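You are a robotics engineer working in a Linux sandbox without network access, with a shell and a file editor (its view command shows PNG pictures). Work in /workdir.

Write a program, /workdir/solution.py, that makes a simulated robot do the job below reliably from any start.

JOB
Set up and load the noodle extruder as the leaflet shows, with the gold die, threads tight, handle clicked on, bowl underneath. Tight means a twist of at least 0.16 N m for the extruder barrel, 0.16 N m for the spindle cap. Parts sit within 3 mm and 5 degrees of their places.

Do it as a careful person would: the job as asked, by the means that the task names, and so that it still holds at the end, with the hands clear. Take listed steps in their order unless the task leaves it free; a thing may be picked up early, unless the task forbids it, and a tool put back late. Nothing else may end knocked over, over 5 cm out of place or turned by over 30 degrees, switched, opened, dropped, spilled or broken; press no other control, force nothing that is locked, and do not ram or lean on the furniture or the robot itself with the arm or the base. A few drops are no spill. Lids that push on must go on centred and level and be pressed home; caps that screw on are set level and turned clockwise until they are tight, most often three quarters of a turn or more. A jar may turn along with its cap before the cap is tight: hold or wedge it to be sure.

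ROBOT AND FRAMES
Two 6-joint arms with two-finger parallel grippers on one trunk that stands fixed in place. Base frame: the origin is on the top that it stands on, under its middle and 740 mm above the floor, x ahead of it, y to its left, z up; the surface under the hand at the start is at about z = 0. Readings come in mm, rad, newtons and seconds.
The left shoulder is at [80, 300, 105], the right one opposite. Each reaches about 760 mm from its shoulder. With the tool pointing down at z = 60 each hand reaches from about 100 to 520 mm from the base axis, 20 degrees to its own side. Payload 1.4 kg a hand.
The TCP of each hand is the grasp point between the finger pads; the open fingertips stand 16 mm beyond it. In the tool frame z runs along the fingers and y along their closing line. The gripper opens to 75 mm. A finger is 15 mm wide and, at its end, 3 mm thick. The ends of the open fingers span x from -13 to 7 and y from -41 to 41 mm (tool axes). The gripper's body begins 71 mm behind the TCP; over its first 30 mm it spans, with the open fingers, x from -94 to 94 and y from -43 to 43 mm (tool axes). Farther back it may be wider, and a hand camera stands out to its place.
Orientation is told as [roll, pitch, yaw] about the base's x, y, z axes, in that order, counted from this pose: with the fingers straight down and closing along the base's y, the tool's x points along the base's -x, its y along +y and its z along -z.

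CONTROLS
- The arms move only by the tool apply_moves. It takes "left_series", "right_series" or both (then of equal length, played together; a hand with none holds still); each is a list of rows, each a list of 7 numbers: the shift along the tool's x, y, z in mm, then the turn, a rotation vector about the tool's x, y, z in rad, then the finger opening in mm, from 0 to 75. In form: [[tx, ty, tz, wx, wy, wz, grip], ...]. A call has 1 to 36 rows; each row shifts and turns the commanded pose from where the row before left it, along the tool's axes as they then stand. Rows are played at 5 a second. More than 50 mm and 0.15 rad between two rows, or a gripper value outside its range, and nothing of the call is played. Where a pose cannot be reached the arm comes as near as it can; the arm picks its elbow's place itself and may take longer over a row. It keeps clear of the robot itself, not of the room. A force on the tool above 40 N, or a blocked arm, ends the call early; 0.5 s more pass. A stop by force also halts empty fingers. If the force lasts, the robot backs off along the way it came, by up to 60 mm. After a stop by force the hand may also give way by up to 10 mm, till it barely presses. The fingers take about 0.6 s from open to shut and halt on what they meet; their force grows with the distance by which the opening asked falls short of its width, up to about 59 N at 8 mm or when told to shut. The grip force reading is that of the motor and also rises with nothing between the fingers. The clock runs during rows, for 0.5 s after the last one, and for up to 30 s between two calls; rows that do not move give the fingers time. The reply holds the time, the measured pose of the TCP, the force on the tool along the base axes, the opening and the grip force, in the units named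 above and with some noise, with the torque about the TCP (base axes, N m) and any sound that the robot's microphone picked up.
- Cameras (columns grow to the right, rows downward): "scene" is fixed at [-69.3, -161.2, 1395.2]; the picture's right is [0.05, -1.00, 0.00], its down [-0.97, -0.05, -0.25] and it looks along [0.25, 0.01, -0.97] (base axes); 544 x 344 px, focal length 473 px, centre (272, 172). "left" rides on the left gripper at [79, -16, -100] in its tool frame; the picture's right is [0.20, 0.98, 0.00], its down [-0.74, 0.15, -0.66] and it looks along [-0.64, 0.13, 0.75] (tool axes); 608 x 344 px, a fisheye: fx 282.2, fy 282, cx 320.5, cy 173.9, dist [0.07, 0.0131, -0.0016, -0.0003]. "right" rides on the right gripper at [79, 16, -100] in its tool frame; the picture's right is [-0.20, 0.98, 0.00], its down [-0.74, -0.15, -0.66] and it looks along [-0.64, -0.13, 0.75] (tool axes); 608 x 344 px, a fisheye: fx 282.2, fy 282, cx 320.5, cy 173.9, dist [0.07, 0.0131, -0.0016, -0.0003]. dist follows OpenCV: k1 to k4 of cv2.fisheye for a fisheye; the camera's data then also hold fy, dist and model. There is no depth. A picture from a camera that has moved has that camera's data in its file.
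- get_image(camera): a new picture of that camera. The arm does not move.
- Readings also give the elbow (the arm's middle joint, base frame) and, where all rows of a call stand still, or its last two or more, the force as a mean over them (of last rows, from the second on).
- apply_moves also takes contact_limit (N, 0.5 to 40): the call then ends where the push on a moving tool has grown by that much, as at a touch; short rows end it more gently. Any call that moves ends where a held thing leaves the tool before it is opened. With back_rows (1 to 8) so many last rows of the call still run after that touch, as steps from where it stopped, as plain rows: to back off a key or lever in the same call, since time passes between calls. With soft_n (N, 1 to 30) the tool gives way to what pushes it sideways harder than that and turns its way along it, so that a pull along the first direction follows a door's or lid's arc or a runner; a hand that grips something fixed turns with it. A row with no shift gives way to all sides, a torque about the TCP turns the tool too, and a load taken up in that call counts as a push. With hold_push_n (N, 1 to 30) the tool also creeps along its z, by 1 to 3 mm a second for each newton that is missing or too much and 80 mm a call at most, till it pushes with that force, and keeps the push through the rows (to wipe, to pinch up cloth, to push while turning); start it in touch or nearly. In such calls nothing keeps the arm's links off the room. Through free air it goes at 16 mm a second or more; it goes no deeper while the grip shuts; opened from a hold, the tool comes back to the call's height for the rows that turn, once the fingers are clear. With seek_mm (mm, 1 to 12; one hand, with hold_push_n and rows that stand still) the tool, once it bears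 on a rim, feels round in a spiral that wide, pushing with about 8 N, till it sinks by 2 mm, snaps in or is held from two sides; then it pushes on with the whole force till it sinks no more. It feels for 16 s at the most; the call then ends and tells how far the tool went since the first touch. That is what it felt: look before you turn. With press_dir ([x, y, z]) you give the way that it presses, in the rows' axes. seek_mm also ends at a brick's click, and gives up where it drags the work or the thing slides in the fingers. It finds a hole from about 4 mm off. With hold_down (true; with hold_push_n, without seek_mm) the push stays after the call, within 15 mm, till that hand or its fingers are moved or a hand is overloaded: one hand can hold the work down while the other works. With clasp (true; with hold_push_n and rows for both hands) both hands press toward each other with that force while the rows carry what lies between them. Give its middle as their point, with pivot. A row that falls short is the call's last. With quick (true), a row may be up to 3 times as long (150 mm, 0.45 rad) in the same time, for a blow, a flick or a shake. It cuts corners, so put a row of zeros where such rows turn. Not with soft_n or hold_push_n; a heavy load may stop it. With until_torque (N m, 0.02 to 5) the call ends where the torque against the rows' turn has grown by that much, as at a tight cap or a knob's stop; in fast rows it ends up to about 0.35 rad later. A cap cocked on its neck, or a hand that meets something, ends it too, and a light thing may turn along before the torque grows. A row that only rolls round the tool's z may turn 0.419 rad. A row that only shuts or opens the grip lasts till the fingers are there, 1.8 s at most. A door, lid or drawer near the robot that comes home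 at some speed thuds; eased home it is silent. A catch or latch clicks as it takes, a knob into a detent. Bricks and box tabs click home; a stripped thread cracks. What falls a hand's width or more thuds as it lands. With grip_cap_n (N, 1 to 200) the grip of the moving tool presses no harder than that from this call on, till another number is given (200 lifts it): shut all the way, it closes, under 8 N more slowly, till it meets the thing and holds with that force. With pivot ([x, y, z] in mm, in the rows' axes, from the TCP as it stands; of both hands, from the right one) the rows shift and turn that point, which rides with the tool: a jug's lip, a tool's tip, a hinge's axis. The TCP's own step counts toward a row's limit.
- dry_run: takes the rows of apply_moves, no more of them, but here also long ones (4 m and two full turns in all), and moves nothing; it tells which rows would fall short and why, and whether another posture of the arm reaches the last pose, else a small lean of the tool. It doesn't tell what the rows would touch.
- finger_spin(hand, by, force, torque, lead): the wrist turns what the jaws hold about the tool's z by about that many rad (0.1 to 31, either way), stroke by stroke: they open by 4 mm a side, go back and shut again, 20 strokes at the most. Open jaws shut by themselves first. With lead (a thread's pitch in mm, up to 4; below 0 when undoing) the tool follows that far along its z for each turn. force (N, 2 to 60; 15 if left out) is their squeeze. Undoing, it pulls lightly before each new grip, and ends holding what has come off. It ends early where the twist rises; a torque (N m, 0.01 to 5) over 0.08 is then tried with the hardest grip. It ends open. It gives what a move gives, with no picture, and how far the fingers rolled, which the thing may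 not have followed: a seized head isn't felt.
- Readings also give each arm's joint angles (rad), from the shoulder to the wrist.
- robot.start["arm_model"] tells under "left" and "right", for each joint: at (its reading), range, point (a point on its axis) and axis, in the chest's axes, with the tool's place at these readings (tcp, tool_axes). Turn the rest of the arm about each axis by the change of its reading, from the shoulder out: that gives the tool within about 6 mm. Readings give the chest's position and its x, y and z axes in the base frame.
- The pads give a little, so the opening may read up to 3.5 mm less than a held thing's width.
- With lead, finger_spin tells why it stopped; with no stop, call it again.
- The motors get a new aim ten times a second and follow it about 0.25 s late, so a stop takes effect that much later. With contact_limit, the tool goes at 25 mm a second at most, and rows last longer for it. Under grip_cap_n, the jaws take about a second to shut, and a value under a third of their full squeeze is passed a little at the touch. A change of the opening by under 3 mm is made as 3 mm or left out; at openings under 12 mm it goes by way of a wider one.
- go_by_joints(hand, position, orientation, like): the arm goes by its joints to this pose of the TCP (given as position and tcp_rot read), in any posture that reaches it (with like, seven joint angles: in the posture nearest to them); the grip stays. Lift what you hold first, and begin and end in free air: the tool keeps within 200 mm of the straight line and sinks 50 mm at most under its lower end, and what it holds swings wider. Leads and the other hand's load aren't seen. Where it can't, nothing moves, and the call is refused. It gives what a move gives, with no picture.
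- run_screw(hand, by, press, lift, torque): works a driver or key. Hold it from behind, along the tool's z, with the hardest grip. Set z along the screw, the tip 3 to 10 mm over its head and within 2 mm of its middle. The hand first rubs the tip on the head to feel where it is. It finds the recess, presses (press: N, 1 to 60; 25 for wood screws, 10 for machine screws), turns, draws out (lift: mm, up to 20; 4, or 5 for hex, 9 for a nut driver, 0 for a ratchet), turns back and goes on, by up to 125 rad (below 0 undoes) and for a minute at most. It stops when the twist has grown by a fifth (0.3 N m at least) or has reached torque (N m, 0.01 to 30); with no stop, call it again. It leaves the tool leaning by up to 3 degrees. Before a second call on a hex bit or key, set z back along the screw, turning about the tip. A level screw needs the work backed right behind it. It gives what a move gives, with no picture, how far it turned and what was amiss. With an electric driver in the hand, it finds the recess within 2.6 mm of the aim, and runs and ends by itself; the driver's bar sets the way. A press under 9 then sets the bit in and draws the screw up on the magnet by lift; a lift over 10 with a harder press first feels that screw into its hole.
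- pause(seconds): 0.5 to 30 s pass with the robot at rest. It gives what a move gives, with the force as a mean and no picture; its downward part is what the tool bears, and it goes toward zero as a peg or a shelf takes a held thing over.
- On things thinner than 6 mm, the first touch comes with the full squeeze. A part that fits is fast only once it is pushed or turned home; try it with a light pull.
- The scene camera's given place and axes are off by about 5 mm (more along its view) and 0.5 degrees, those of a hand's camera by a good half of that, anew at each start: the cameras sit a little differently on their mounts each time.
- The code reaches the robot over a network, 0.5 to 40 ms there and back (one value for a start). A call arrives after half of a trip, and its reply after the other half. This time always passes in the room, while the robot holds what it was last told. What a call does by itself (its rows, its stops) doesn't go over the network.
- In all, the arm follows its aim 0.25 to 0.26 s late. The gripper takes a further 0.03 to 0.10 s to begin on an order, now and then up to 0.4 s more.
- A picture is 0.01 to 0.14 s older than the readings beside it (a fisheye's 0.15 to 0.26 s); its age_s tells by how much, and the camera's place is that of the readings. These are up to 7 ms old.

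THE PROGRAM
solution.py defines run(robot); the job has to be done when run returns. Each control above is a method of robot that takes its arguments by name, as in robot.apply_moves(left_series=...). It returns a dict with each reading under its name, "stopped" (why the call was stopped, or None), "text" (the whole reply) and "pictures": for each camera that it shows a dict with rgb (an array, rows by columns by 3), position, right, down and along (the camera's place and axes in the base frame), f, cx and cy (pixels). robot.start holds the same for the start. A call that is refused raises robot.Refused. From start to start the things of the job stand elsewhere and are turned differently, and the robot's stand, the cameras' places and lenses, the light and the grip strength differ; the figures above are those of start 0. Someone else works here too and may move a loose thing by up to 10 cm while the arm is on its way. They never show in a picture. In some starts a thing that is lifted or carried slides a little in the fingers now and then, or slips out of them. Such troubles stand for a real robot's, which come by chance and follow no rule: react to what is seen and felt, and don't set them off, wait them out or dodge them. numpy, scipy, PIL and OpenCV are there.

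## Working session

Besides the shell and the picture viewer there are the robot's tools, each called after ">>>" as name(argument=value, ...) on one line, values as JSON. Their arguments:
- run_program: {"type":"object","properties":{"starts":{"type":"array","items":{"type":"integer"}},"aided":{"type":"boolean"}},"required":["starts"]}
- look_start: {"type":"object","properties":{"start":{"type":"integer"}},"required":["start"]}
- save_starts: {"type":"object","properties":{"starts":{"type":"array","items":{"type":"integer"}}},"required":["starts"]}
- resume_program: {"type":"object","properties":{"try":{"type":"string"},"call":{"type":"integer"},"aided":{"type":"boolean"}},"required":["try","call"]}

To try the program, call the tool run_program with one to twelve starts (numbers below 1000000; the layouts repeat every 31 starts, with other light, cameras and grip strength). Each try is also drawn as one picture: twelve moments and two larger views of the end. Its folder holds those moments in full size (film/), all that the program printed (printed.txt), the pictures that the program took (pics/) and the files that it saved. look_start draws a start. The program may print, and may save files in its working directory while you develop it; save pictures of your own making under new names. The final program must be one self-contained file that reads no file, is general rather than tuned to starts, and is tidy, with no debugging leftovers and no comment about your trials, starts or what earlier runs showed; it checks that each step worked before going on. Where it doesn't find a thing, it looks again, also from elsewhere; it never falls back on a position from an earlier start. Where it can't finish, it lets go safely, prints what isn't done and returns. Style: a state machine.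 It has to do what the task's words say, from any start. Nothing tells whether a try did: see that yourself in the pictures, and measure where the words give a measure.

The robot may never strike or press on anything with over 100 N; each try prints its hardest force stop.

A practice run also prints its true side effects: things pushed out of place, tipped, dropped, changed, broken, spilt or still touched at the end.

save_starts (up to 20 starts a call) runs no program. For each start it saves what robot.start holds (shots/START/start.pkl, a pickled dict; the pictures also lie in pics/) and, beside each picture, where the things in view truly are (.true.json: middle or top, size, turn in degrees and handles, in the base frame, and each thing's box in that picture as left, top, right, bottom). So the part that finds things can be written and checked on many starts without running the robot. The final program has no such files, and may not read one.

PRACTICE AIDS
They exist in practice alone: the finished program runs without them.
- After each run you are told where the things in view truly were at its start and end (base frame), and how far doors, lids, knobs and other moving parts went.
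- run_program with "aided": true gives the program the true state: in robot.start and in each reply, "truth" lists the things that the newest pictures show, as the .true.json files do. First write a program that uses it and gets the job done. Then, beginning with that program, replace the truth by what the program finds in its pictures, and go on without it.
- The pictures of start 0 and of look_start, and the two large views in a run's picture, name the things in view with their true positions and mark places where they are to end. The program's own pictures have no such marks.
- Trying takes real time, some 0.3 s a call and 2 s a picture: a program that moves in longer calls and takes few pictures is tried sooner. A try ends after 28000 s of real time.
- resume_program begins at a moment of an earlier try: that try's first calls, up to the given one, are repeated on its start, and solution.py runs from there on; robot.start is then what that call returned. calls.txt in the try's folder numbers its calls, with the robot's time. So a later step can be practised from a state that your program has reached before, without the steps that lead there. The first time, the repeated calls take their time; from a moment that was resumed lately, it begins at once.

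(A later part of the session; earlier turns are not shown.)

```bash
cd /workdir; cat src/75_steps.py
```

```text
# ------------------------------------------------- the steps and their grasps

class State(Enum):
    SURVEY, FIND, PICK, SET_DOWN, CARRY, SEAT, SCREW, PRESS, CHECK, RECOVER, FINISH, END = (auto() for _ in range(12))


SPINS = turn(Z, np.arange(0, 360, 10) * DEG)


def grips(heights, leans, depth, rolls=(0, 180), swings=(0,), out=0):
    """Tool poses in a part's frame; the pads meet it `depth` beyond the TCP and `out` from its axis."""
    return np.array([shift([-out, 0, height]) @ turn(Y, -lean * DEG) @ DOWN @ turn(Z, roll * DEG)
                     @ turn(Y, swing * DEG) @ shift(-depth * Z)
                     for height, lean, roll, swing in itertools.product(heights, leans, rolls, swings)])


def backed_off(tools, distance):
    """The tool poses drawn back and up, along the pads."""
    closing = tools[..., :3, 1]
    return shift(distance * unit(Z - closing[..., 2:] * closing - tools[..., :3, 2])) @ tools


@dataclass
class Step:
    """How one part is held and put on. Heights are those of its foot over the stand's."""
    name: str
    holds: np.ndarray
    width: float          # between the fingers that hold it
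    force: float          # of the grip
    entry: float          # height at which it meets the assembly,
    release: float        # at which it is let go,
    seat: float           # and at which it is home
    lays: tuple = (0,)    # tilts at which it may be set down
    opening: float = OPEN
    closing: float = 0.0   # the opening asked for when it is gripped
    give: float = 0.0      # mm by which each newton of grip squashes it
    parting: float = OPEN  # the opening that lets go of it
    twins: np.ndarray = field(default_factory=SPINS.copy)  # turns that leave its shape as it is
    fastening: State = State.CHECK
    working: np.ndarray = None  # tool poses for screwing or pressing it
    play: float = 2.2     # how far off the axis it may end
    sideways: bool = False  # whether it goes in from the side, under the stand's plate
    aside: bool = False   # whether it is only to be moved out of the way for now
    tipping: np.ndarray = field(default_factory=np.eye(4).copy)  # what shutting the fingers does to the hold
    cant: np.ndarray = field(default_factory=np.eye(4).copy)     # its pose when let go, from the one it falls into

    def __post_init__(self):
        self.tries = np.zeros((len(SIDES), len(self.holds)))  # how often each arm has set out for each hold

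    def opened(self, daring):
        """The opening with which the part is approached; with daring (0 to 1) it is hardly wider than the part."""
        return self.opening + daring * min(0, self.width + 9 - self.opening)

    def held_by(self, arm):
        """Whether the fingers are shut on something as wide as the part."""
        least = max(0.85 * self.width - 2, self.closing + 2.2)
        return arm.opening == self.closing and least < arm.width + self.give * arm.grip < self.width + 12

    @property
    def places(self):
        """The part's poses at the release, in the stand's frame.

        The bowl stays tipped, which keeps the hand away from the stand's plate.
        """
        return shift(self.release * Z) @ SPINS @ self.cant

    def ways_in(self, stand, tools):
        """Lists of tool poses that lead from free air to just over the entry, given the poses at the release."""
        over = self.entry - self.release + (0 if self.sideways else 7)
        if not self.sideways:
            return [[shift(height * Z) @ tools for height in (over + 28, over)]]
        side = np.sign((tools[..., :3, 3:] - stand[:3, 3:])[..., 0] @ stand[:3, 1])[..., None] * stand[:3, 1]
        return [[shift(96 * out * side + (over + up) * Z) @ about(stand[:3, 3], turn(Z, out * swing * DEG)) @ tools
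                 for out, up in ((1, 30), (1, 2), (0.5, 0), (0, 0))] for swing in (0, -30, 30)]


def make_steps():
    both_ends = np.vstack([SPINS, about(31 * Z, DOWN) @ SPINS])
    return [
        Step("gold die", grips([19], [2, 12, 22, 35, 65], 10),
             width=43.6, force=25, entry=93, release=86, seat=81.3, opening=70, parting=54),
        Step("barrel", np.vstack([grips([44, 58], [35, 50, 65, 80, 90], 3), grips([8], [100, 115, 130], 3)]),
             width=49.2, force=30, entry=93, release=87, seat=81.3, lays=(0, 95),
             fastening=State.SCREW, working=grips([58], [22, 30, 42], 4, [0])),
        Step("dough", grips([51], [8, 20, 32, 45, 60, 75], 6),
             width=36.5, force=1, entry=159.3, release=130, seat=84, lays=(0, 90),
             closing=31.5, give=1.2, parting=55, twins=both_ends, play=5),
        Step("piston", np.vstack([grips([21.5], [2, 12, 25, 35, 45], 10), grips([21.5], [65], 10, [0])]),
             width=14.8, force=20, entry=159.3, release=149, seat=146, opening=50, parting=24),
        Step("cap", grips([15], [45, 60, 72, 85, 100, 115], 3),
             width=56.8, force=30, entry=159.3, release=153, seat=147, lays=(0, 90),
             fastening=State.SCREW, working=grips([15], [42, 52], 3, [0])),
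        Step("handle", grips([13], [3, 14, 25, 30, 35, 45, 55], 8),
             width=23, force=55, entry=239, release=229.5, seat=227.5, opening=55, parting=50, twins=SPINS[::18],
             fastening=State.PRESS, working=grips([21.4], [25, 35, 45, 55], 16)),
        Step("bowl", grips([27], [28.5], 8, (90, -90), (-37,), 42),
             width=4, force=40, entry=15, release=15, seat=15, opening=34, parting=19, play=2.0, sideways=True,
             tipping=about([-44, 0, 33], turn(Y, 10 * DEG)),
             cant=shift([-0.7, 0, 3]) @ about(-26.4 * X, turn(Y, -10 * DEG)))]


class Planner:
    """Chooses arms and grasps by the room that they leave."""

    def __init__(self, cell):
        self.cell, self.spots = cell, np.zeros((0, 3))

    def effort(self, arm, tools, opening, without=None, floor=BOARD, daring=0):
        """The cost of taking the tool through the poses along axis 0; infinite where it cannot go.

        With daring (0 to 1) it may come nearer to the ends of the joints, to things and to the robot itself.
        """
        q = np.moveaxis(arm.model.joints(np.array(tools)), 0, -2)
        room = joint_room(q).min(-1) / DEG - 2.5 + 2 * daring
        cost, able = np.full(room.shape, np.inf), room > 0
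        if able.any():
            parked = [PARK * self.cell.partner(arm).mirror]
            gaps = self.cell.gaps(arm, q[able].reshape(-1, 6), opening, False, without, parked)
            gaps = gaps.reshape(able.sum(), -1, 3).min(1)
            slack = np.c_[room[able] / 6, (gaps + [2 - floor, 2 + 2 * daring, 25 * daring]) / [3, 4, 5]]
            cost[able] = np.where((slack > 0).all(1), (1 / slack.clip(1e-6)).sum(1), np.inf)
            cost[able] += 0.2 * np.maximum(BOARD - gaps[:, 0], 0)
        return cost

    def on_table(self, step, arm, pose, holds, daring=0):
        """Costs and tool poses, by hold and twin, of taking the part from the pose or leaving it there."""
        part, tools = self.cell.parts[step.name], pose @ step.twins @ holds[:, None]
        floor = np.clip(part.at(pose).corners[:, 2].min() - self.cell.table, -3, BOARD + 2)
        approach = [backed_off(tools, distance) for distance in np.linspace(0, 65, 6)]
        cost = self.effort(arm, approach, step.opened(daring), part, floor, daring)
        return cost + max(0, -arm.side * pose[1, 3]) / 150, tools

    def on_stand(self, step, arm, holds):
        """Costs by way in, hold and spin, and tool poses by hold and spin, of putting the part on the assembly."""
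        stand, part = self.cell.stand.pose, self.cell.parts[step.name]
        tools = stand @ step.places @ holds[:, None]
        cost = np.maximum([self.effort(arm, way, step.width, part) for way in step.ways_in(stand, tools)],
                          self.effort(arm, [tools, backed_off(tools, 45)], step.parting, part))
        return cost + 2.5 * (not part.round) * np.abs(step.places[:, 0, 0]), tools

    def lay_poses(self, step):
        """Ways for the part to rest on free and bare places of the table."""
        part = self.cell.parts[step.name]
        room = np.min([thing.distance(self.spots + 20 * Z) for thing in self.cell.things(part)], 0)
        free, chosen = self.spots[room > 70], []
        for spot in free[np.argsort(-np.minimum(room[room > 70], 110) + 0.3 * norm(free - [290, 0, 0]))]:
            if len(chosen) < 7 and all(norm(spot - other) > 80 for other in chosen):
                chosen.append(spot)
        poses = resting_poses(part, step.lays, 8)
        return [shift(spot + self.cell.table * Z) @ pose for spot in chosen for pose in poses]

    def by_arm(self, step, pose=None):
        """The least cost for each arm and hold at a pose on the table, or else on the assembly."""
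        return np.array([self.on_stand(step, arm, step.tipping @ step.holds)[0].min((0, 2)) if pose is None else
                         self.on_table(step, arm, pose, step.holds)[0].min(1) for arm in self.cell.arms])

    def pick(self, step):
        """The arm, its hold and opening, and whether the part has to be set down on the way; None if nothing will do.

        Holds that have been tried before count as dearer. The part's pose is replaced by the twin that suits the hold.
        """
        cell, part = self.cell, self.cell.parts[step.name]
        home, detour = self.by_arm(step), None
        for daring in (0, 0.5, 1):
            here = np.array([self.on_table(step, arm, part.pose, step.holds, daring)[0] for arm in cell.arms])
            here += step.tries[..., None] ** 3
            for _ in range(15):
                best = (here + home[..., None]).min()
                if detour is None and best > (1e9 if step.sideways else 12):
                    stops = [self.by_arm(step, lay) for lay in self.lay_poses(step)]
                    detour = 4 + np.min([stop + (stop + home).min() for stop in stops] + [home + np.inf], 0)
                onward = home if detour is None else np.minimum(home, detour)
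                total = here + onward[..., None]
                if np.isinf(total.min()):
                    break
                index, hold, twin = np.unravel_index(total.argmin(), total.shape)
                arm, pose = cell.arms[index], part.pose @ step.twins[twin]
                if arm.may_take([backed_off(pose @ step.holds[hold], d) for d in (65, 25, 0)], step.opened(daring)):
                    part.pose = pose
                    step.tries[index, hold] += 1
                    return arm, step.holds[hold], step.opened(daring), onward[index, hold] < home[index, hold]
                here[index, hold, twin] = np.inf
        return None

    def set_down(self, step, arm):
        """The tool pose at which to leave the held part, so that it can best be taken on from there."""
        home, options = self.by_arm(step), []
        for lay in self.lay_poses(step):
            cost, tools = self.on_table(step, arm, lay, inverse(arm.hold)[None])
            if np.isfinite(cost.min()):
                options.append((cost.min() + min((self.by_arm(step, lay) + home).min(), 500), tools[0, cost.argmin()]))
        if not options:
            raise Setback(f"no room to set the {step.name} down")
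        return min(options, key=first)[1]

    def stroke(self, step):
        """The arm, the grip and the falling angles of the longest stroke that screws the part on."""
        angles, options = np.arange(360, -360, -5) * DEG, []
        for arm, grip in itertools.product(self.cell.arms, step.working):
            tools = self.cell.stand.pose @ shift(step.release * Z) @ turn(Z, angles) @ grip
            cost = self.effort(arm, [tools, shift(-6 * Z) @ tools, backed_off(tools, 40)], OPEN)
            for run, in ndimage.find_objects(ndimage.label(cost < 9)[0]):
                options.append((min(len(angles[run]), 30) - cost[run].mean(), arm, grip, angles[run][:30]))
        if not options or len(max(options, key=first)[3]) < 7:
            raise Setback(f"no room to turn the {step.name}")
        return max(options, key=first)[1:]

    def poke(self, step, pose):
        """The arm and the most upright tool pose at which shut fingers press on the part."""
        tools = pose @ SPINS @ step.working[:, None]
        above = [shift(height * Z) @ tools for height in (10, 35)]
        cost = np.array([self.effort(arm, above, 0) for arm in self.cell.arms]) + 6 * tools[..., 2, 2]
        index, *which = np.unravel_index(cost.argmin(), cost.shape)
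        if np.isinf(cost.min()):
            raise Setback(f"no room to press the {step.name}")
        return self.cell.arms[index], tools[tuple(which)]
```

```bash
cd /workdir; cat src/80_job.py
```

```text
# --------------------------------------------------------- the state machine

PITCH = 3.0   # of both threads
TWIST = 0.25  # N m at which a stroke ends; well over the 0.16 asked for


class Job:
    """Each state is the method of its name, and returns the next state."""
    PATIENCE = 12  # setbacks in one step

    def __init__(self, robot):
        self.robot, self.cell = robot, Cell(robot)
        self.planner, self.stand = Planner(self.cell), self.cell.stand
        self.steps, self.arm = make_steps(), self.cell.arms[0]
        self.views = [arm.view(robot.start) for arm in self.cell.arms]
        self.surveyed, self.setbacks = False, 0
        self.picked = 0     # the count of setbacks when the present part was picked up
        self.fastened = 0   # how often the present part has been screwed or pressed
        self.tight = False  # whether that ended in a high twist or a click
        self.place, self.way = None, 0  # the held part's pose at the release, in the stand's frame, and its way in

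    def advance(self, state):
        try:
            return getattr(self, state.name.lower())()
        except (Setback, self.robot.Refused) as trouble:
            print(f"{state.name}: {trouble}")
            return State.END if state is State.FINISH else State.RECOVER

    @property
    def step(self):
        return self.steps[0]

    @property
    def part(self):
        return self.cell.parts[self.step.name]

    @property
    def helper(self):
        return self.cell.partner(self.arm)

    @property
    def mounted(self):
        """The present part as a shape of the stand, if it is on it."""
        last = self.stand.shapes[-1]
        return last if isinstance(last, Part) and last.name == self.step.name else None

    def resume(self):
        """The state that suits what is known."""
        if not self.steps:
            return State.FINISH
        if not self.surveyed:
            return State.SURVEY
        if self.stand.pose is None:
            return State.FIND
        if self.arm.load is not None:
            return State.SET_DOWN if self.step.aside or self.setbacks >= self.picked + 3 else State.CARRY
        if self.mounted:
            return State.CHECK
        return State.FIND if self.part.pose is None else State.PICK

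    # ---- finding things

    def survey(self):
        """Looks at the whole table from above, calibrates the arms by that, and finds the things."""
        cell, views, self.views = self.cell, self.views, []
        for arm in cell.arms:
            arm.take_over()
            for angles in SURVEY * arm.mirror + cell.random.uniform(-3, 3, SURVEY.shape) * DEG * (self.setbacks > 0):
                arm.travel([angles])
                views.append(arm.look())
            arm.travel([PARK * arm.mirror])
        points, seen = calibrate(views, [arm.model for arm in cell.arms])
        for arm in cell.arms:
            learn_table_tint(arm.model, views)
        cell.fixtures = find_leaflet(points[seen > 2], cell.random)
        if identify([self.stand], views, WORKSPACE, cell.things(self.stand)):
            raise Setback("the stand was not found")
        cell.table = self.stand.pose[2, 3]
        identify([part for part in cell.parts.values() if part is not self.stand], views, WORKSPACE, cell.things())
        self.planner.spots, self.surveyed = bare_spots(views, cell.table), True
        cell.confirm(self.stand, cell.look_at(cell.arms, self.stand.middle + 40 * Z, 300, 50))
        return self.resume()

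    def find(self):
        """Looks for the stand or the part around its last place, then all over the table."""
        cell, views = self.cell, []
        part = self.stand if self.stand.pose is None else self.part
        idle = [arm for arm in cell.arms if arm.load is None]
        for arm in idle:
            cell.park(arm)
            arm.open()
        if part in cell.whereabouts:
            centre = cell.whereabouts[part][:3, 3] * [1, 1, 0] + 20 * Z
            for _ in range(4):
                views += cell.look_at(idle, centre, 290, 55, [view.eye for view in views])
            identify([part], views, np.clip(centre[:2] + [[-150], [150]], *TABLE), cell.things(part))
        if part.pose is None:
            for arm in idle:
                cell.park(arm)
            views += [view for arm in idle for view in cell.sweep(arm)]
            if identify([part], views, TABLE, cell.things(part)):
                raise Setback(f"the {part.name} was not found")
        return self.resume()

    # ---- holding and moving a part

    def pick(self):
        cell, step, part = self.cell, self.step, self.part
        plan = self.planner.pick(step)
        if plan is None:
            return self.make_room()
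        self.arm, hold, opening, relayed = plan
        arm, planned = self.arm, part.pose
        cell.park(self.helper)
        arm.open(opening)
        cell.go(arm, arm.model.joints(backed_off(planned @ hold, 65)))
        for distance in (25, 0):
            cell.confirm(part, [arm.look()])
            off = misfit(part.pose, planned, part.middle)
            if norm(off[:3]) > 10 or norm(off[3:]) > 12 * DEG:
                raise Setback(f"the {part.name} lies differently")
            arm.settle(backed_off(part.pose @ hold, distance), 1.2 + distance / 15, step=7)
        self.grip()
        arm.load, arm.hold, arm.sounds = part, inverse(step.tipping @ hold), ""
        self.picked, self.fastened, self.tight = self.setbacks, 0, False
        arm.glide(shift((6 if self.under_the_plate() else 45) * Z) @ arm.goal, 6)
        self.measure_load(arm.look())
        return State.SET_DOWN if relayed or step.aside else State.CARRY

    def make_room(self):
        """Where no grasp is free: has the part looked at anew, and then a later part moved aside that crowds it."""
        cell, part = self.cell, self.part
        if part in cell.whereabouts and not self.step.aside:
            for step in self.steps[1:]:
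                other = cell.parts[step.name]
                if other.pose is not None and other.distance(part.middle) < part.radius + 40:
                    self.steps.insert(0, replace(step, aside=True))
                    return State.PICK
        cell.lose(part, part.pose)
        raise Setback(f"no grasp takes the {part.name} to its place")

    def grip(self):
        """Shuts the fingers on the part.

        A soft one is met from close by, with the least force, and anew till the fingers sink in enough to hold it.
        """
        arm, step = self.arm, self.step
        for _ in range(10):
            for gap in (15.5, 7.3) if self.part.soft else ():
                arm.open(step.width + gap, grip_cap_n=200)
            arm.shut(step.force, step.closing)
            if arm.width < step.width - 2.5 or not self.part.soft:
                break
        if not step.held_by(arm):
            raise Setback(f"the fingers did not close on the {step.name}")

    def under_the_plate(self):
        return self.step.sideways and Box([-125, -90, 0], [125, 90, 75]).distance(
            apply(inverse(self.stand.pose), self.arm.carried.middle)) < 0

    def measure_load(self, view, *others):
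        """Finds how the part sits in the fingers, in which it may have shifted or swung."""
        arm, fits = self.arm, []
        normal = self.cell.random.normal
        wobbles = shift(normal(0, [5, 1, 4], (30, 3))) @ spin(normal(0, 5 * DEG, (30, 3)))
        swings = turn(Y, np.array([-12, 12, -24, 24, -36, 36, -50, 50, -70, 70]) * DEG)
        for changes, spread, doubt in ((np.eye(4)[None], (4, 6), 0), (wobbles, (4, 8), 0.08), (swings, (6, 10), 0.12)):
            starts = [[arm.carried.at(pose)] for pose in view.tool @ about(5 * Z, changes) @ arm.hold]
            (support,), (held,) = best_fit(starts, [spread], [view, *map(copy, others)], [0] + [2] * len(others),
                                           self.cell.things())
            fits.append((support - doubt, held))
            if support > 0.6:
                break
        merit, held = max(fits, key=first)
        if merit < 0.3 or not self.step.held_by(arm):
            raise Setback(f"the {held.name} cannot be made out in the fingers")
        arm.hold = inverse(view.tool) @ held.pose

    def sunk(self, tool):
        """How far the hand is below the tool pose."""
        return (tool[:3, 3] - self.arm.tool[:3, 3])[2]

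    def lower(self, tool, depth, guided=0, inside=np.inf):
        """Lowers the hand from the tool pose, till the depth is reached or it bears on something; returns the depth.

        Over the first `guided` mm, where nothing can be in the way, the hand is steered back to its line.
        It pushes lightly until it is `inside` mm down, and more firmly from there.
        """
        arm, aim = self.arm, max(0, self.sunk(tool))
        while True:
            reached = self.sunk(tool)
            if reached > depth - 0.7 or aim > reached + (9 if reached > inside else 4.5) or arm.force[2] > 22:
                return reached
            if reached < guided and aim > 1:
                arm.correct(shift(-aim * Z) @ tool)
            aim += 4 if inside < reached < depth - 8 else 2
            arm.follow([shift(-aim * Z) @ tool], still=0)

    def let_go(self, opening):
        """Opens the fingers and draws them back; straight up at first, if they are boxed in."""
        arm = self.arm
        arm.open(opening)
        arm.load = None
        arm.unwind()
        if arm.width < opening - 5:
            arm.open(max(0, arm.width - 3))
            arm.glide(shift(15 * Z) @ arm.goal, 5)
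        arm.glide(shift(12 * self.step.sideways * Z) @ backed_off(arm.goal, 45), 5)

    def set_down(self):
        """Leaves the held part on a bare place of the table, to be taken anew."""
        arm, part = self.arm, self.part
        self.cell.park(self.helper)
        above = shift(35 * Z) @ self.planner.set_down(self.step, arm)
        self.cell.go(arm, arm.model.joints(above))
        arm.settle(shift(-20 * Z) @ above, 2)
        self.lower(arm.goal, 25, 8)
        arm.relax()
        part.pose = arm.carried.pose
        self.let_go(self.step.opening)
        self.steps = self.steps[self.step.aside:]
        self.setbacks += 1
        return self.resume() if self.setbacks < self.PATIENCE else State.FINISH

    def carry(self):
        """Brings the part to just over its entry, while the other hand's camera watches."""
        cell, step, arm = self.cell, self.step, self.arm
        cost, tools = self.planner.on_stand(step, arm, inverse(arm.hold)[None])
        self.way, _, index = np.unravel_index(cost.argmin(), cost.shape)
        there = self.under_the_plate()
        if there:
            index = norm(rotvec(inverse(arm.tool) @ tools[0])).argmin()
        elif cost.min() > 200:
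            return State.SET_DOWN
        self.place = step.places[index]
        cell.confirm(self.stand, self.watch(), arm.carried)
        if not there:
            cell.go(arm, arm.model.joints(self.way_in()[0]))
            self.gauge()
            for pose in self.way_in():
                arm.settle(pose, 2, step=6)
        return State.SEAT

    def way_in(self):
        return self.step.ways_in(self.stand.pose, self.stand.pose @ self.place @ inverse(self.arm.hold))[self.way]

    def watch(self, *unlike):
        """A view of the entry by the other hand, from where it is not in the way."""
        arm, poses = self.arm, self.way_in()[::-1]
        future = arm.model.joints(np.array([*poses, backed_off(poses[0], 45)]))
        target = apply(self.stand.pose, (self.step.entry + 12) * Z)
        return self.cell.look_at([self.helper], target, 190, 25, unlike, [*future[joint_room(future) > -1], arm.q])

    def side_views(self):
        """Two views of the entry by the other hand; the first from where it is, if that will do."""
        view, target = self.helper.look(), apply(self.stand.pose, (self.step.entry + 20) * Z)
        views = [view] if view.shows(target[None]).all() and norm(view.eye - target) < 400 else self.watch()
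        return views + self.watch(*[each.eye for each in views] * 2)

    def gauge(self):
        """Measures the held part against the stand, from its own hand's camera and from two places of the other's."""
        arm, others = self.arm, self.side_views()
        own = arm.look()
        self.measure_load(own)
        supports, (stand, held) = best_fit([[copy(self.stand), arm.carried]], [(5, 3), (0.3, 1.5)], others,
                                           [3] * len(others), [arm.hand, *self.cell.things(self.stand)])
        if supports[0] < 0.42:
            raise Setback("the stand does not match the pictures")
        if supports[1] < 0.28:
            self.measure_load(own, *others)
            raise Setback(f"the {held.name} sits otherwise in the fingers")
        self.stand.pose = self.fit_closely(stand, held, [own, *others], [arm.hand])
        arm.hold = inverse(own.tool) @ held.pose

    def spread(self, mm, degrees):
        """How far the part may be from where it is expected. Once let go, the bowl stands flat on the base."""
        return (np.array([mm, mm, 0.2]), 0.2) if self.step.sideways and self.arm.load is None else (mm, degrees)

    def fit_closely(self, stand, part, views, blockers):
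        """Refines the part together with the top of the assembly, where it goes; returns the stand's pose."""
        high = [shape.corners[:, 2].max() > self.step.entry - 12.5 for shape in stand.shapes]
        top, rest = (replace(stand, shapes=[shape for shape, up in zip(stand.shapes, high) if up == wanted])
                     for wanted in (True, False))
        fit_edges([top, part], [(1, 0.1), self.spread(2, 4)], views, [0] + [1] * (len(views) - 1),
                  (3, 2.5, 2, 1.5, 1.5), blockers + [rest] * bool(rest.shapes))
        return top.pose

    def seat(self):
        """Lines the part up, lowers it into its place and lets go."""
        step, arm = self.step, self.arm
        for _ in range(3):
            self.gauge()
            over, foot = self.way_in()[-1], arm.hold[:3, 3]
            miss = norm((apply(over, foot) - apply(arm.tool, foot))[:2])
            arm.settle(over, 0.6, foot, 4)
            if miss < 3:
                break
        if not step.sideways:
            self.insert(over)
        self.mount(step.release, heading_of(self.place[:3, 0]))
        if step.fastening is State.PRESS:
            self.push_home(22)
        self.let_go(step.parting)
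        return State.CHECK

    def insert(self, over):
        """Lowers the part into its place, and feels for the way in where it bears on a rim."""
        step, arm = self.step, self.arm
        depth = step.entry + 7 - step.release
        goal, enough = depth + 3 * (step.fastening is not State.CHECK), min(depth - 3, 13)
        if self.lower(over, goal, 5, 11) < enough:
            self.rub(over)
            found = shift((arm.tool - over)[:3, 3] * [1, 1, 0]) @ over
            if self.lower(found, goal, 0, 10) < enough:
                raise Setback(f"the {step.name} does not go in")
        arm.relax()

    def rub(self, over):
        """Leads the part round in a widening spiral, pressing lightly, till it sinks."""
        angles, start = np.arange(1, 109) * 30 * DEG, self.sunk(over)
        spiral = np.linspace(3.5, 7.5, len(angles))[:, None] * turn(Z, angles)[:, :3, 0]
        for arc in np.split(spiral, 36):
            self.arm.follow(shift(arc - start * Z) @ over, -2.8 * Z, still=0)
            if self.sunk(over) > start + 2.8:
                return

    def mount(self, height, heading=0.0):
        """Notes the part as one with the stand."""
        self.stand.shapes.append(self.part.at(shift(height * Z) @ turn(Z, heading)))
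        self.part.pose = self.arm.load = None

    # ---- fastening and checking

    def screw(self):
        """Turns the part clockwise, stroke by stroke, till the fingers slip at well over the twist asked for."""
        cell, step = self.cell, self.step
        self.arm, grip, angles = self.planner.stroke(step)
        arm, origin = self.arm, self.stand.pose
        circle = origin @ shift((step.release - 2) * Z) @ turn(Z, angles) @ grip
        cell.park(self.helper)
        arm.open()
        cell.go(arm, arm.model.joints(backed_off(circle[0], 40)))
        self.fastened, self.tight, snug = self.fastened + 1, False, False
        for stroke in range(12):
            cell.confirm(self.stand, [arm.look()])
            tools = shift(apply(self.stand.pose, step.entry * Z) - apply(origin, step.entry * Z)) @ circle
            arm.settle(tools[0], 1.2)
            arm.shut(max(20, 3 * stroke))
            if not step.held_by(arm):
                raise Setback(f"the fingers did not close on the {step.name}")
            if snug:
                turned, self.tight = self.tighten(tools)
                snug = turned < len(tools)
            else:
                turned = self.twist(tools)
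                snug = turned < len(tools)
            self.mounted.pose[2, 3] = max(step.seat, self.mounted.pose[2, 3] - PITCH * turned * 5 / 360)
            arm.open()
            if self.tight:
                self.let_go(OPEN)
                return State.CHECK
            arm.follow([*tools[turned - 1:0:-2], tools[0]])
        raise Setback(f"the {step.name} does not get tight")

    def tighten(self, tools):
        """Turns on in small steps till the twist is high; returns how many poses were passed, and whether it is."""
        arm, readings = self.arm, [0, 0]
        for count, (a, b) in enumerate(zip(tools, tools[1:9]), 2):
            for pose in line(a, b, 15):
                arm.follow([pose], still=0)
                readings.append(arm.torque[2])
                if min(readings[-2:]) > 0.3 or min(readings[-4:]) > TWIST:
                    return count, True
        return count, False

    def twist(self, tools):
        """Follows the stroke till the twist rises; returns how many of its poses were passed."""
        try:
            self.arm.follow(tools[1:], until_torque=TWIST)
        except Setback as stop:
            if "torque" not in str(stop):
                raise
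            return max(1, norm(rotvec(inverse(self.arm.tool) @ tools)).argmin())
        return len(tools)

    def push_home(self, most):
        """Pushes down harder and harder, till the click is heard or the fingers slide; returns the force."""
        arm, pose = self.arm, self.arm.tool
        for force in range(4, most + 1, 3):
            arm.follow([pose], -force * Z)
            self.tight = "snap" in arm.sounds or "click" in arm.sounds
            if self.tight or norm(arm.tool[:3, 3] - pose[:3, 3]) > 5 + force / 4:
                break
        arm.follow([pose], -force / 2 * Z)
        arm.relax()
        return force

    def press(self):
        """Presses the handle home with the tips of the shut fingers."""
        cell, step = self.cell, self.step
        self.arm, tool = self.planner.poke(step, self.stand.pose @ self.mounted.pose)
        arm, origin = self.arm, self.stand.pose
        cell.park(self.helper)
        arm.shut(20)
        cell.go(arm, arm.model.joints(shift(35 * Z) @ tool))
        cell.confirm(self.stand, [arm.look()])
        above = shift(apply(self.stand.pose, step.entry * Z) - apply(origin, step.entry * Z) + 7 * Z) @ tool
        arm.settle(above, 1, 16 * Z)
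        self.fastened += 1
        arm.sounds = ""
        if self.lower(above, 14, 5) < 11 and self.push_home(34) > 30 and self.fastened > 1:
            self.tight = True
        self.let_go(0)
        arm.open()
        return State.CHECK

    def check(self):
        """Measures how the part sits on the assembly, and goes on to fasten it, to the next step, or to mend it."""
        cell, step, part, stand = self.cell, self.step, self.part, self.stand
        loose = step.fastening is not State.CHECK and not self.tight
        target, views = apply(stand.pose, (step.entry + 10) * Z), []
        for _ in range(2):
            for arm, elevation in ((self.arm, 20 if step.sideways else 50), (self.helper, 25)):
                views += cell.look_at([arm], target, 190, elevation, [view.eye for view in views])
            if not views:
                raise Setback(f"there is no view of the {step.name}")
            cell.confirm(stand, views)
            support, offset = self.measure_mounted(views)
            aside, height = norm(apply(offset, part.centre * Z)[:2]), offset[2, 3]
            right = (support > 0.35 and aside < step.play and tilt_of(offset) < 4 * DEG
                     and height < (step.release if loose else step.seat) + 3)
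            if right:
                break
        stand.shapes.pop()
        if support < 0.35:
            cell.lose(part, stand.pose)
            raise Setback(f"the {step.name} is not on the stand")
        if not right and not self.fastened:
            part.pose = stand.pose @ offset
            if step.sideways:
                step.opening, step.play = step.parting + 4, min(step.play + 0.25, 2.7)
            raise Setback(f"the {step.name} does not sit right")
        level = np.clip(height, step.seat, step.release) if loose else step.seat
        self.mount(level, heading_of(offset[:3, 0]))
        if loose or not right:
            return step.fastening if self.fastened < 4 else State.FINISH
        self.steps.pop(0)
        self.setbacks = 0
        return self.resume()

    def measure_mounted(self, views):
        """How well the part just mounted matches the views, and its pose in the stand's frame."""
        step, stand, expected = self.step, self.stand, self.mounted.pose
        beneath = replace(stand, shapes=stand.shapes[:-1])
        spun = shift(-expected[:3, 3]) @ expected
        if step.sideways:
            likely, amiss = [expected], shift(np.vstack([SPINS[::6, :3, 0] * 9, SPINS[::3, :3, 0] * 20])) @ expected
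        else:
            likely = [expected, *shift(np.outer([step.seat, step.seat + 6], Z)) @ spun]
            amiss = shift(step.entry * Z) @ SPINS[::6] @ turn(Y, 14 * DEG) @ inverse(SPINS[::6]) @ spun
        for starts in (likely, [*likely, *amiss]):
            options = [[copy(beneath), self.part.at(stand.pose @ start)] for start in starts]
            (_, support), (fitted, part) = best_fit(options, [(3, 2), self.spread(4, 6)], views,
                                                    [0] + [2] * (len(views) - 1), self.cell.things(stand))
            if support > 0.5:
                break
        stand.pose = self.fit_closely(fitted, part, views, [])
        return support, inverse(stand.pose) @ part.pose

    # ---- trouble and the end

    def recover(self):
        """Takes stock of what the hand holds, and gets it clear of the things."""
        arm, cell = self.arm, self.cell
        self.setbacks += 1
        if self.setbacks >= self.PATIENCE:
            return State.FINISH
        if not self.surveyed:
            return State.SURVEY
        for each in cell.arms:
            each.take_over()
        if arm.load is not None and not self.step.held_by(arm):
            dropped = arm.carried
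            if self.stand.pose is not None and norm((dropped.middle - self.stand.middle)[:2]) < 15:
                self.mount(self.step.release)
            else:
                cell.lose(arm.load, dropped.pose)
                arm.load = None
        close = self.stand.pose is not None and cell.gaps(arm, arm.q[None], arm.width)[0, :2].min() < 20
        if arm.load is None and close:
            self.let_go(min(OPEN, max(arm.opening, arm.width + 14)))
        elif close and not self.under_the_plate():
            arm.glide(shift(45 * Z) @ arm.goal, 6)
        return self.resume()

    def finish(self):
        """Tells what is not done, puts down what is held, and takes the hands away."""
        for step in self.steps:
            if not step.aside:
                print(f"not done: {step.name}")
        if self.arm.load is not None:
            try:
                self.set_down()
            except Setback:
                self.lower(self.arm.tool, self.arm.tool[2, 3])
                self.arm.relax()
                self.let_go(self.step.opening)
        for arm in self.cell.arms if self.surveyed else ():
            self.cell.park(arm)
        return State.END


def run(robot):
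    job, state = Job(robot), State.SURVEY
    while state is not State.END:
        state = job.advance(state)
```

```bash
cd /workdir; cat src/60_arm.py src/70_cell.py
```

```text
# ------------------------------------------------------------ driving an arm

OPEN = 75.0
PARK = np.array([15, -20, 100, 70, 0, 0]) * DEG  # joint angles of the left arm


class Arm:
    """Moves one arm to true poses, and keeps its readings and what it holds."""

    def __init__(self, robot, name):
        self.robot, self.name, self.side = robot, name, SIDES[name]
        self.model = Model(self.side)
        self.mirror = np.array([self.side, 1, 1, 1, self.side, self.side])
        self.opening, self.load, self.hold = OPEN, None, None
        self.q, self.way, self.sounds = np.zeros(6), np.zeros(6), ""
        self.read(robot.start)
        self.aim = self.goal = self.probe = None
        # The joints are led by their drift, and by their friction in the direction of the move.
        self.drift, self.heading = np.zeros(6), np.zeros(6)
        self.friction = np.array([0.3, 0.3, 0.3, 0.4, 0.4, 0.4]) * DEG

    def read(self, reply):
        raw = reply[f"{self.name}_joint angles"]
        q = self.mirror * [-raw[0], raw[1], raw[3], raw[4], raw[5] - np.pi / 2, raw[6]]
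        self.way, self.q = np.where(np.abs(q - self.q) > 0.006, np.sign(q - self.q), self.way), q
        self.width, self.grip = reply[f"{self.name}_grip_width"], reply[f"{self.name}_grip_force"]
        self.force, self.torque = np.array(reply[f"{self.name}_force"]), np.array(reply[f"{self.name}_torque"])
        self.sounds += reply["text"].partition("heard")[2].partition("\n")[0]

    @property
    def tool(self):
        return self.model.tool(self.q, self.way)

    @property
    def carried(self):
        """The load at its place, as the fingers have squashed it."""
        load, pose = self.load, self.tool @ self.hold
        if not load.soft:
            return load.at(pose)
        squash = np.diag([1, np.clip((self.width + 0.5) / (2 * load.radius), 0.7, 1), 1, 1])
        return replace(load, shapes=[load.at(squash)], pose=pose)

    @property
    def hand(self):
        return fixture("hand", hand_solids(self.width, 1.5), self.tool)

    def balls(self, frames, opening, loaded):
        """Centres and radii of balls that cover the links, the hand and its load, in this order."""
        balls = hand_balls(self.side, opening)
        if loaded and self.load is not None:
            held = self.load.at(self.hold)
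            balls = np.vstack([balls, [*held.middle, 0.7 * held.radius], np.pad(held.corners[::5], ((0, 0), (0, 1)))])
        links = apply(frames[..., LINK_BALLS[:, 0], :, :], LINK_BALLS[:, None, 1:4])[..., 0, :]
        return (np.concatenate([links, apply(frames[..., 6, :, :], balls[:, :3])], -2),
                np.r_[LINK_BALLS[:, 4], balls[:, 3]])

    def take_over(self):
        """Makes the commanded pose known again, by commanding the present one."""
        self.aim = np.clip(self.q + self.give(self.q), LOWEST + 0.02, HIGHEST - 0.02)
        pose = forward(self.side, self.aim)
        angles = Rotation.from_matrix((pose @ DOWN)[:3, :3]).as_euler("xyz").tolist()
        with suppress(self.robot.Refused):
            self.read(self.robot.go_by_joints(hand=self.name, position=pose[:3, 3].tolist(), orientation=angles))
        self.goal, self.drift = self.tool, np.zeros(6)

    def give(self, q, push=(0, 0, 0)):
        """How far the soft joints must be led to bear the load and to push with it."""
        frames = link_frames(self.side, q)
        if self.load is None:
            return joint_torques(frames, frames[..., 6, :3, 3], push) / STIFFNESS
        centre = (frames[..., 6, :, :] @ self.hold @ [0, 0, self.load.centre, 1])[..., :3]
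        return joint_torques(frames, centre, 9.81 * self.load.mass * Z + push) / STIFFNESS

    def series(self, poses, opening):
        """The rows that lead the commanded pose from the first of the poses through the others."""
        steps = inverse(np.array(poses[:-1])) @ poses[1:]
        return {f"{self.name}_series": np.c_[steps[:, :3, 3], rotvec(steps), [opening] * len(steps)].round(6).tolist()}

    def may_take(self, tools, opening):
        """Whether the controller, which guards the robot itself, would let the hand take the tool poses."""
        via, last = PARK * self.mirror, self.model.joints(np.array(tools))
        path = np.vstack([np.linspace(self.aim, via, 4), np.linspace(via, last[0], 7)[1:-1], last])
        text = self.robot.dry_run(**self.series(forward(self.side, path), opening))["text"]
        short = re.findall(r"\d+", text.partition("(")[0])
        return "robot's body" not in text or int(short[-1]) < len(path) - len(tools)

    def play(self, aims, **options):
        """Plays one row for each set of joint angles; raises Setback where the arm does not follow."""
        if not np.isfinite(aims).all():
            raise Setback("a pose is out of reach")
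        aims = np.clip(aims, LOWEST + 0.01, HIGHEST - 0.01)
        poses = [forward(self.side, self.aim)]
        for pose in forward(self.side, aims):
            poses.extend(line(poses[-1], pose, 44))
        for begin in range(0, len(poses) - 1, 36):
            reply = self.robot.apply_moves(**self.series(poses[begin:begin + 37], self.opening), **options)
            self.read(reply)
            if reply["stopped"] or "out of reach" in reply["text"]:
                self.take_over()
                raise Setback(reply["stopped"] or f"the {self.name} arm fell short")
        self.aim = aims[-1]

    def rest(self, rows=3, **options):
        self.play(np.tile(self.aim, (rows, 1)), **options)

    def travel(self, corners):
        """Goes through the corners along straight lines in joint space, gently at each."""
        if joint_distance(self.q + self.give(self.q), self.aim) > 12:
            self.take_over()
        path, pace = [], 30 if self.load is None else 22
        for a, b in zip([self.aim - self.give(self.aim)] + list(corners), corners):
            t = np.linspace(0, np.pi, int(1.57 * joint_distance(a, b) / pace) + 3)[1:, None]
            path.extend(a + (b - a) * (1 - np.cos(t)) / 2)
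        path = np.array(path + [path[-1]] * 2)
        self.play(path + self.give(path))
        self.goal, self.drift = self.model.tool(path[-1]), np.zeros(6)

    def follow(self, poses, push=(0, 0, 0), still=1, **options):
        """Plays one row for each true pose."""
        path = self.model.joints(np.array([self.tool, *poses]))
        headings = np.tanh(np.diff(path, axis=0) / (0.03 * DEG))
        aims = path[1:] + self.give(path[1:], np.array(push)) + self.drift + headings * self.friction
        self.goal, self.heading = poses[-1], headings[-1]
        self.play(np.vstack([aims] + [aims[-1]] * still), **options)

    def glide(self, pose, step=10):
        self.follow(line(self.goal, pose, step))

    def correct(self, pose, gain=0.4):
        """Learns drift and friction from what the joints lack to the pose."""
        lack = np.nan_to_num(self.model.joints(pose) - self.model.joints(self.tool))
        self.drift = np.clip(self.drift + gain * lack, -3 * DEG, 3 * DEG)
        self.friction = np.clip(self.friction + gain * lack * self.heading, 0.05 * DEG, 1.2 * DEG)

    def settle(self, pose, tolerance=1.2, point=(0, 0, 0), step=10):
        """Glides to the pose and works off what a point of the tool lacks to its place."""
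        self.glide(pose, step)
        for _ in range(9):
            self.correct(pose)
            off = misfit(self.tool, pose, apply(pose, point))
            if norm(off[:3] * [1, 1, 0.6]) < tolerance and norm(off[3:]) < 1.2 * DEG * tolerance ** 0.5:
                return
            self.follow([pose])
        if norm(off[:3]) > 5:
            raise Setback(f"the {self.name} hand is held back")

    def unwind(self):
        """Drops what was learnt while the hand was held back, so that the next move starts true."""
        self.drift, self.friction = self.drift.clip(-0.2 * DEG, 0.2 * DEG), self.friction.clip(0.15 * DEG, 0.45 * DEG)
        self.goal = self.tool

    def relax(self):
        """Stops pushing on whatever the hand touches."""
        self.follow([self.tool])

    def open(self, opening=OPEN, **options):
        self.opening = float(opening)
        self.rest(3, **options)

    def shut(self, force, opening=0.0):
        """Shuts the fingers and waits till they are at rest; a thing that yields to them may stop a call."""
        self.opening = opening
        for count in range(7):
            before = self.width
            with suppress(Setback):
                self.rest(2 if count else 1, grip_cap_n=force)
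                if count and before - self.width < 0.6:
                    break

    def view(self, reply):
        self.probe = View(reply["pictures"][self.name], self.model, self.q, self.way, self.width)
        return copy(self.probe)

    def would_see(self, q, points, blockers):
        """The share of the points that the camera would show from these joint angles."""
        self.probe.place(self.model.tool(q))
        return self.probe.shows(points, blockers).mean()

    def look(self):
        self.rest(2)
        return self.view(self.robot.get_image(camera=self.name))
# --------------------------------------------------------- room to move in

# Joint angles of the left arm from which its camera sees its half of the table, all well above it.
SURVEY = np.array([
    [-8, -8, 118, 81, 44, -89], [-4, -34, 128, 75, 48, -101], [-69, -16, 133, 75, 60, -82],
    [-63, -35, 122, 73, 24, -50], [-45, -18, 108, 82, -18, -57], [-83, -31, 117, 81, 16, 63],
    [48, -17, 111, 81, -8, 2], [12, -26, 116, 78, -2, 27], [-51, -8, 131, -26, 15, 64],
    [-9, -21, 137, 18, -57, 99], [8, -30, 133, 56, -58, 85], [61, -33, 137, 65, -52, 90],
    [-35, 18, 58, 79, -19, 89], [-58, -3, 95, 72, 21, 70], [44, -6, 98, 79, -39, -43],
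    [81, -29, 121, 78, -19, -69], [34, -34, 115, 69, -14, -25]]) * DEG
CUBE = np.array(list(itertools.product((-1, 1), repeat=3)))
POLE = np.array([[0, 0, 0], [-60, 0, 900.0]])


class Cell:
    """The arms and the things on the table; finds free ways and viewpoints among them."""

    def __init__(self, robot):
        self.arms = [Arm(robot, name) for name in SIDES]
        self.parts, self.table = make_parts(), 0.0
        self.stand = self.parts["stand"]
        self.fixtures, self.whereabouts = [], {}
        self.random = np.random.default_rng(0)

    def partner(self, arm):
        return self.arms[arm is self.arms[0]]

    def things(self, *without):
        """What is known to stand on the table."""
        without += tuple(arm.load for arm in self.arms)
        things = [part for part in self.parts.values() if part.pose is not None and part not in without] + self.fixtures
        if self.stand.pose is None and self.stand in self.whereabouts and self.stand not in without:
            last = self.whereabouts[self.stand]
            top = self.stand.at(last).corners[:, 2].max()
            things.append(fixture("stand, somewhere", [Box([-180, -135, 0], [180, 135, top])], last))
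        return things

    @property
    def far_side(self):
        """The room beyond the parts, which is not surveyed and is kept out of."""
        reach = max([0] + [part.middle[0] for part in self.parts.values() if part.pose is not None])
        low, high = np.clip(reach + 70, [WORKSPACE[1, 0], 640], TABLE[1, 0])
        return fixture("far side", [Box([low, -900, 0], [900, 900, 95]), Box([high, -900, 0], [900, 900, 900])])

    def lose(self, part, pose):
        """Notes that the part is not at this pose, though probably near it."""
        self.whereabouts[part], part.pose = pose, None

    def confirm(self, part, views, *others):
        """Refines the pose of a thing that stands still; raises Setback if it is not there."""
        if not views:
            return
        blockers = [*self.things(part), *others, *(arm.hand for arm in self.arms)]
        turns = turn(Z, np.array([0] if part.round else [-8, -4, 0, 4, 8]) * DEG)
        lined = max((line_up(part, pose, views, 3, 3) for pose in about(part.middle, turns) @ part.pose), key=first)[1]
        (support,), (fitted,) = best_fit([[part.at(part.pose)], [part.at(lined)]], [(5, 5)], views,
                                         [0] + [2.5] * (len(views) - 1), blockers)
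        if support < 0.35:
            self.lose(part, part.pose)
            raise Setback(f"the {part.name} is not where it was")
        part.pose = fitted.pose

    def gaps(self, arm, q, opening, loaded=True, without=None, partner_at=None):
        """For each set of joint angles: the height over the table, the gap to things, and that to the robot."""
        centres, radii = arm.balls(arm.model.frames(q), opening, loaded)
        height = centres[..., 2] - self.table
        near = np.min([thing.distance(centres) for thing in [*self.things(without), self.far_side]], 0)

        # The controller guards the robot by the readings alone, and wants a wide berth.
        frames, partner = link_frames(arm.side, q), self.partner(arm)
        centres, foot = arm.balls(frames, opening, loaded)[0], np.array([60, 300 * arm.side, 0])
        hand, shoulder, elbow = centres[:, len(LINK_BALLS):], frames[:, None, 1, :3, 3], frames[:, None, 2, :3, 3]
        own = np.minimum(segment_distance(centres, *POLE) - 50, norm(centres) - 88)
        own[:, len(LINK_BALLS):] = np.min([own[:, len(LINK_BALLS):], segment_distance(hand, foot, foot + 60 * Z) - 70,
                                           norm(hand - shoulder) - 65, segment_distance(hand, shoulder, elbow) - 45], 0)
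        for angles in [partner.q] if partner_at is None else partner_at:
            others, sizes = partner.balls(link_frames(partner.side, angles), partner.opening, True)
            own = np.minimum(own, (cdist(centres.reshape(-1, 3), others) - sizes - 60).min(1).reshape(own.shape))
        # Over the shoulder's upright axis, the controller would swing the whole arm round.
        outreach = ((frames[:, 4, :3, 3] - foot) * frames[:, 0, :3, 0]).sum(1)
        own = np.minimum(own, outreach[:, None] - 60 + radii)
        return (np.array([height, near, own]) - radii).min(-1).T

    def detours(self, arm, ends):
        """Random joint angles around and above the straight ways between the two ends, the nearest first."""
        tools, normal = arm.model.tool(ends), self.random.normal
        share, scatter = self.random.uniform(-0.5, 1.5, (120, 1)).clip(0, 1), self.random.uniform(0.2, 1, (120, 1))
        offsets = share * (tools[1] - tools[0])[:3, 3] + scatter * normal([0, 0, 80], [80, 80, 60], (120, 3))
        q = np.vstack([arm.model.joints(shift(offsets) @ tools[0] @ spin(share * rotvec(inverse(tools[0]) @ tools[1]))),
                       ends[0] + share * (ends[1] - ends[0])
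                       + scatter * normal([0, -15, -5, 5, 0, 0], [25, 25, 25, 30, 20, 20], (120, 6)) * DEG,
                       PARK * arm.mirror])
        q = q[joint_room(q) > 2 * DEG]
        return q[np.argsort(joint_distance(q[:, None], ends).sum(1))]

    def route(self, arm, goal, margin):
        """Corners of a way in joint space that keeps the margin, less near its ends; None if none is found.

        A tree of paths grows from either end, till the two meet.
        """
        ends = np.array([arm.q, goal])
        at_ends = self.gaps(arm, ends, arm.opening) - 1.5

        def free(q):
            growth = joint_distance(q[:, None], ends)[..., None] * [0.15, 0.15, 0.02]
            needed = np.minimum((at_ends + growth).min(1), [margin + BOARD, margin, 3])
            return (self.gaps(arm, q, arm.opening) > needed).all(1)

        def reach(a, b):
            way = np.linspace(a, b, int(joint_distance(a, b) / 14) + 3)
            clear = free(way[1:])
            return b if clear.all() else way[int(0.75 * clear.argmin())]

        def grow(tree, target):
            path = min(tree, key=lambda each: joint_distance(each[-1], target))
            tree.append([*path, reach(path[-1], target)])
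            return tree[-1]

        trees, detours = ([[arm.q]], [[goal]]), self.detours(arm, ends)
        for count, target in enumerate([goal, *detours[free(detours)]]):
            one = grow(trees[count % 2], target)
            other = grow(trees[1 - count % 2], one[-1])
            if other[-1] is one[-1]:
                path, corners = (one + other[-2::-1])[::(-1) ** count], []
                while len(path) > 1:
                    shortcuts = (i for i in range(len(path) - 1, 1, -1) if reach(path[0], path[i]) is path[i])
                    path = path[next(shortcuts, 1):]
                    corners.append(path[0])
                return corners
        return None

    def way(self, arm, goal):
        """The route with as wide a berth as there is."""
        routes = (self.route(arm, goal, margin) for margin in (70, 40, 20, 12) if joint_room(goal) > 0)
        return next((corners for corners in routes if corners is not None), None)

    def go(self, arm, goal):
        corners = self.way(arm, goal)
        if corners is None:
            raise Setback(f"no free way for the {arm.name} arm")
        arm.travel(corners)

    def park(self, arm):
        if joint_distance(arm.q, PARK * arm.mirror) > 30:
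            self.go(arm, PARK * arm.mirror)

    def viewpoint(self, arm, target, distance, elevation, unlike=(), partner_at=None):
        """Cost and joint angles of a clear view of the target, as square as may be to the eyes in `unlike`."""
        heading, roll, rise, sideways, upward, scale = self.random.uniform(
            [-180, -180, 8, -30, 8, 0.9], [180, 180, 85, 30, 26, 1.8], (12000, 6)).T
        cameras = (shift(target) @ turn(Z, heading * DEG) @ turn(Y, (90 + rise) * DEG) @ turn(Z, roll * DEG)
                   @ shift(-distance * scale[:, None] * Z) @ turn(Y, sideways * DEG) @ turn(X, -upward * DEG))
        q = arm.model.joints(cameras @ inverse(arm.model.mount))
        eyes = cameras[:, :3, 3]
        cost = 1.5 * scale + ((rise - elevation) / 35) ** 2 + joint_distance(q, arm.q) / 3000
        for eye in unlike:
            cost += 2 * (unit(eyes - target) @ unit(eye - target)) ** 2
        order = np.flatnonzero(joint_room(q) > 3 * DEG)
        order = order[np.argsort(cost[order])]
        partner = self.partner(arm)
        frames = partner.model.frames(partner.q if partner_at is None else partner_at[0])
        others, sizes = partner.balls(frames, 40, False)
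        tall = [thing for thing in self.things() if thing.distance(target) > 30 or thing in self.fixtures]
        around = target + np.vstack([CUBE * 25, CUBE * 25, CUBE * [70, 70, 20] - 55 * Z])
        around[:, 2] = np.maximum(around[:, 2], 10)
        options = [(np.inf, np.full(6, np.nan))]
        for batch in np.array_split(order, len(order) // 150 + 1) if len(order) else ():
            for i in batch[(self.gaps(arm, q[batch], arm.opening, partner_at=partner_at) > [60, 50, 8]).all(1)]:
                clear = (segment_distance(others[:, None], eyes[i], around[:8]) > sizes[:, None]).all(0).mean()
                options.append((cost[i] + 4 * (1 - arm.would_see(q[i], around, tall)) + 2 * (1 - clear), q[i]))
            if len(options) > 120:
                break
        return min(options, key=first)

    def look_at(self, arms, target, distance, elevation, unlike=(), partner_at=None):
        """A view of the target by the arm that has the best one, in a list that is empty if none has."""
        for _ in range(3):
            options = [(*self.viewpoint(arm, target, distance, elevation, unlike, partner_at), arm) for arm in arms]
            cost, q, arm = min(options, key=first)
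            corners = self.way(arm, q) if np.isfinite(cost) else None
            if corners is not None:
                arm.travel(corners)
                return [arm.look()]
        return []

    def sweep(self, arm):
        """Views of the arm's half of the table, from other places each time."""
        q = SURVEY * arm.mirror + self.random.uniform(-6, 6, SURVEY.shape) * DEG
        views = []
        for angles in q[(joint_room(q) > 0) & (self.gaps(arm, q, arm.opening) > [60, 30, 8]).all(1)]:
            self.go(arm, angles)
            views.append(arm.look())
        self.park(arm)
        return views
```

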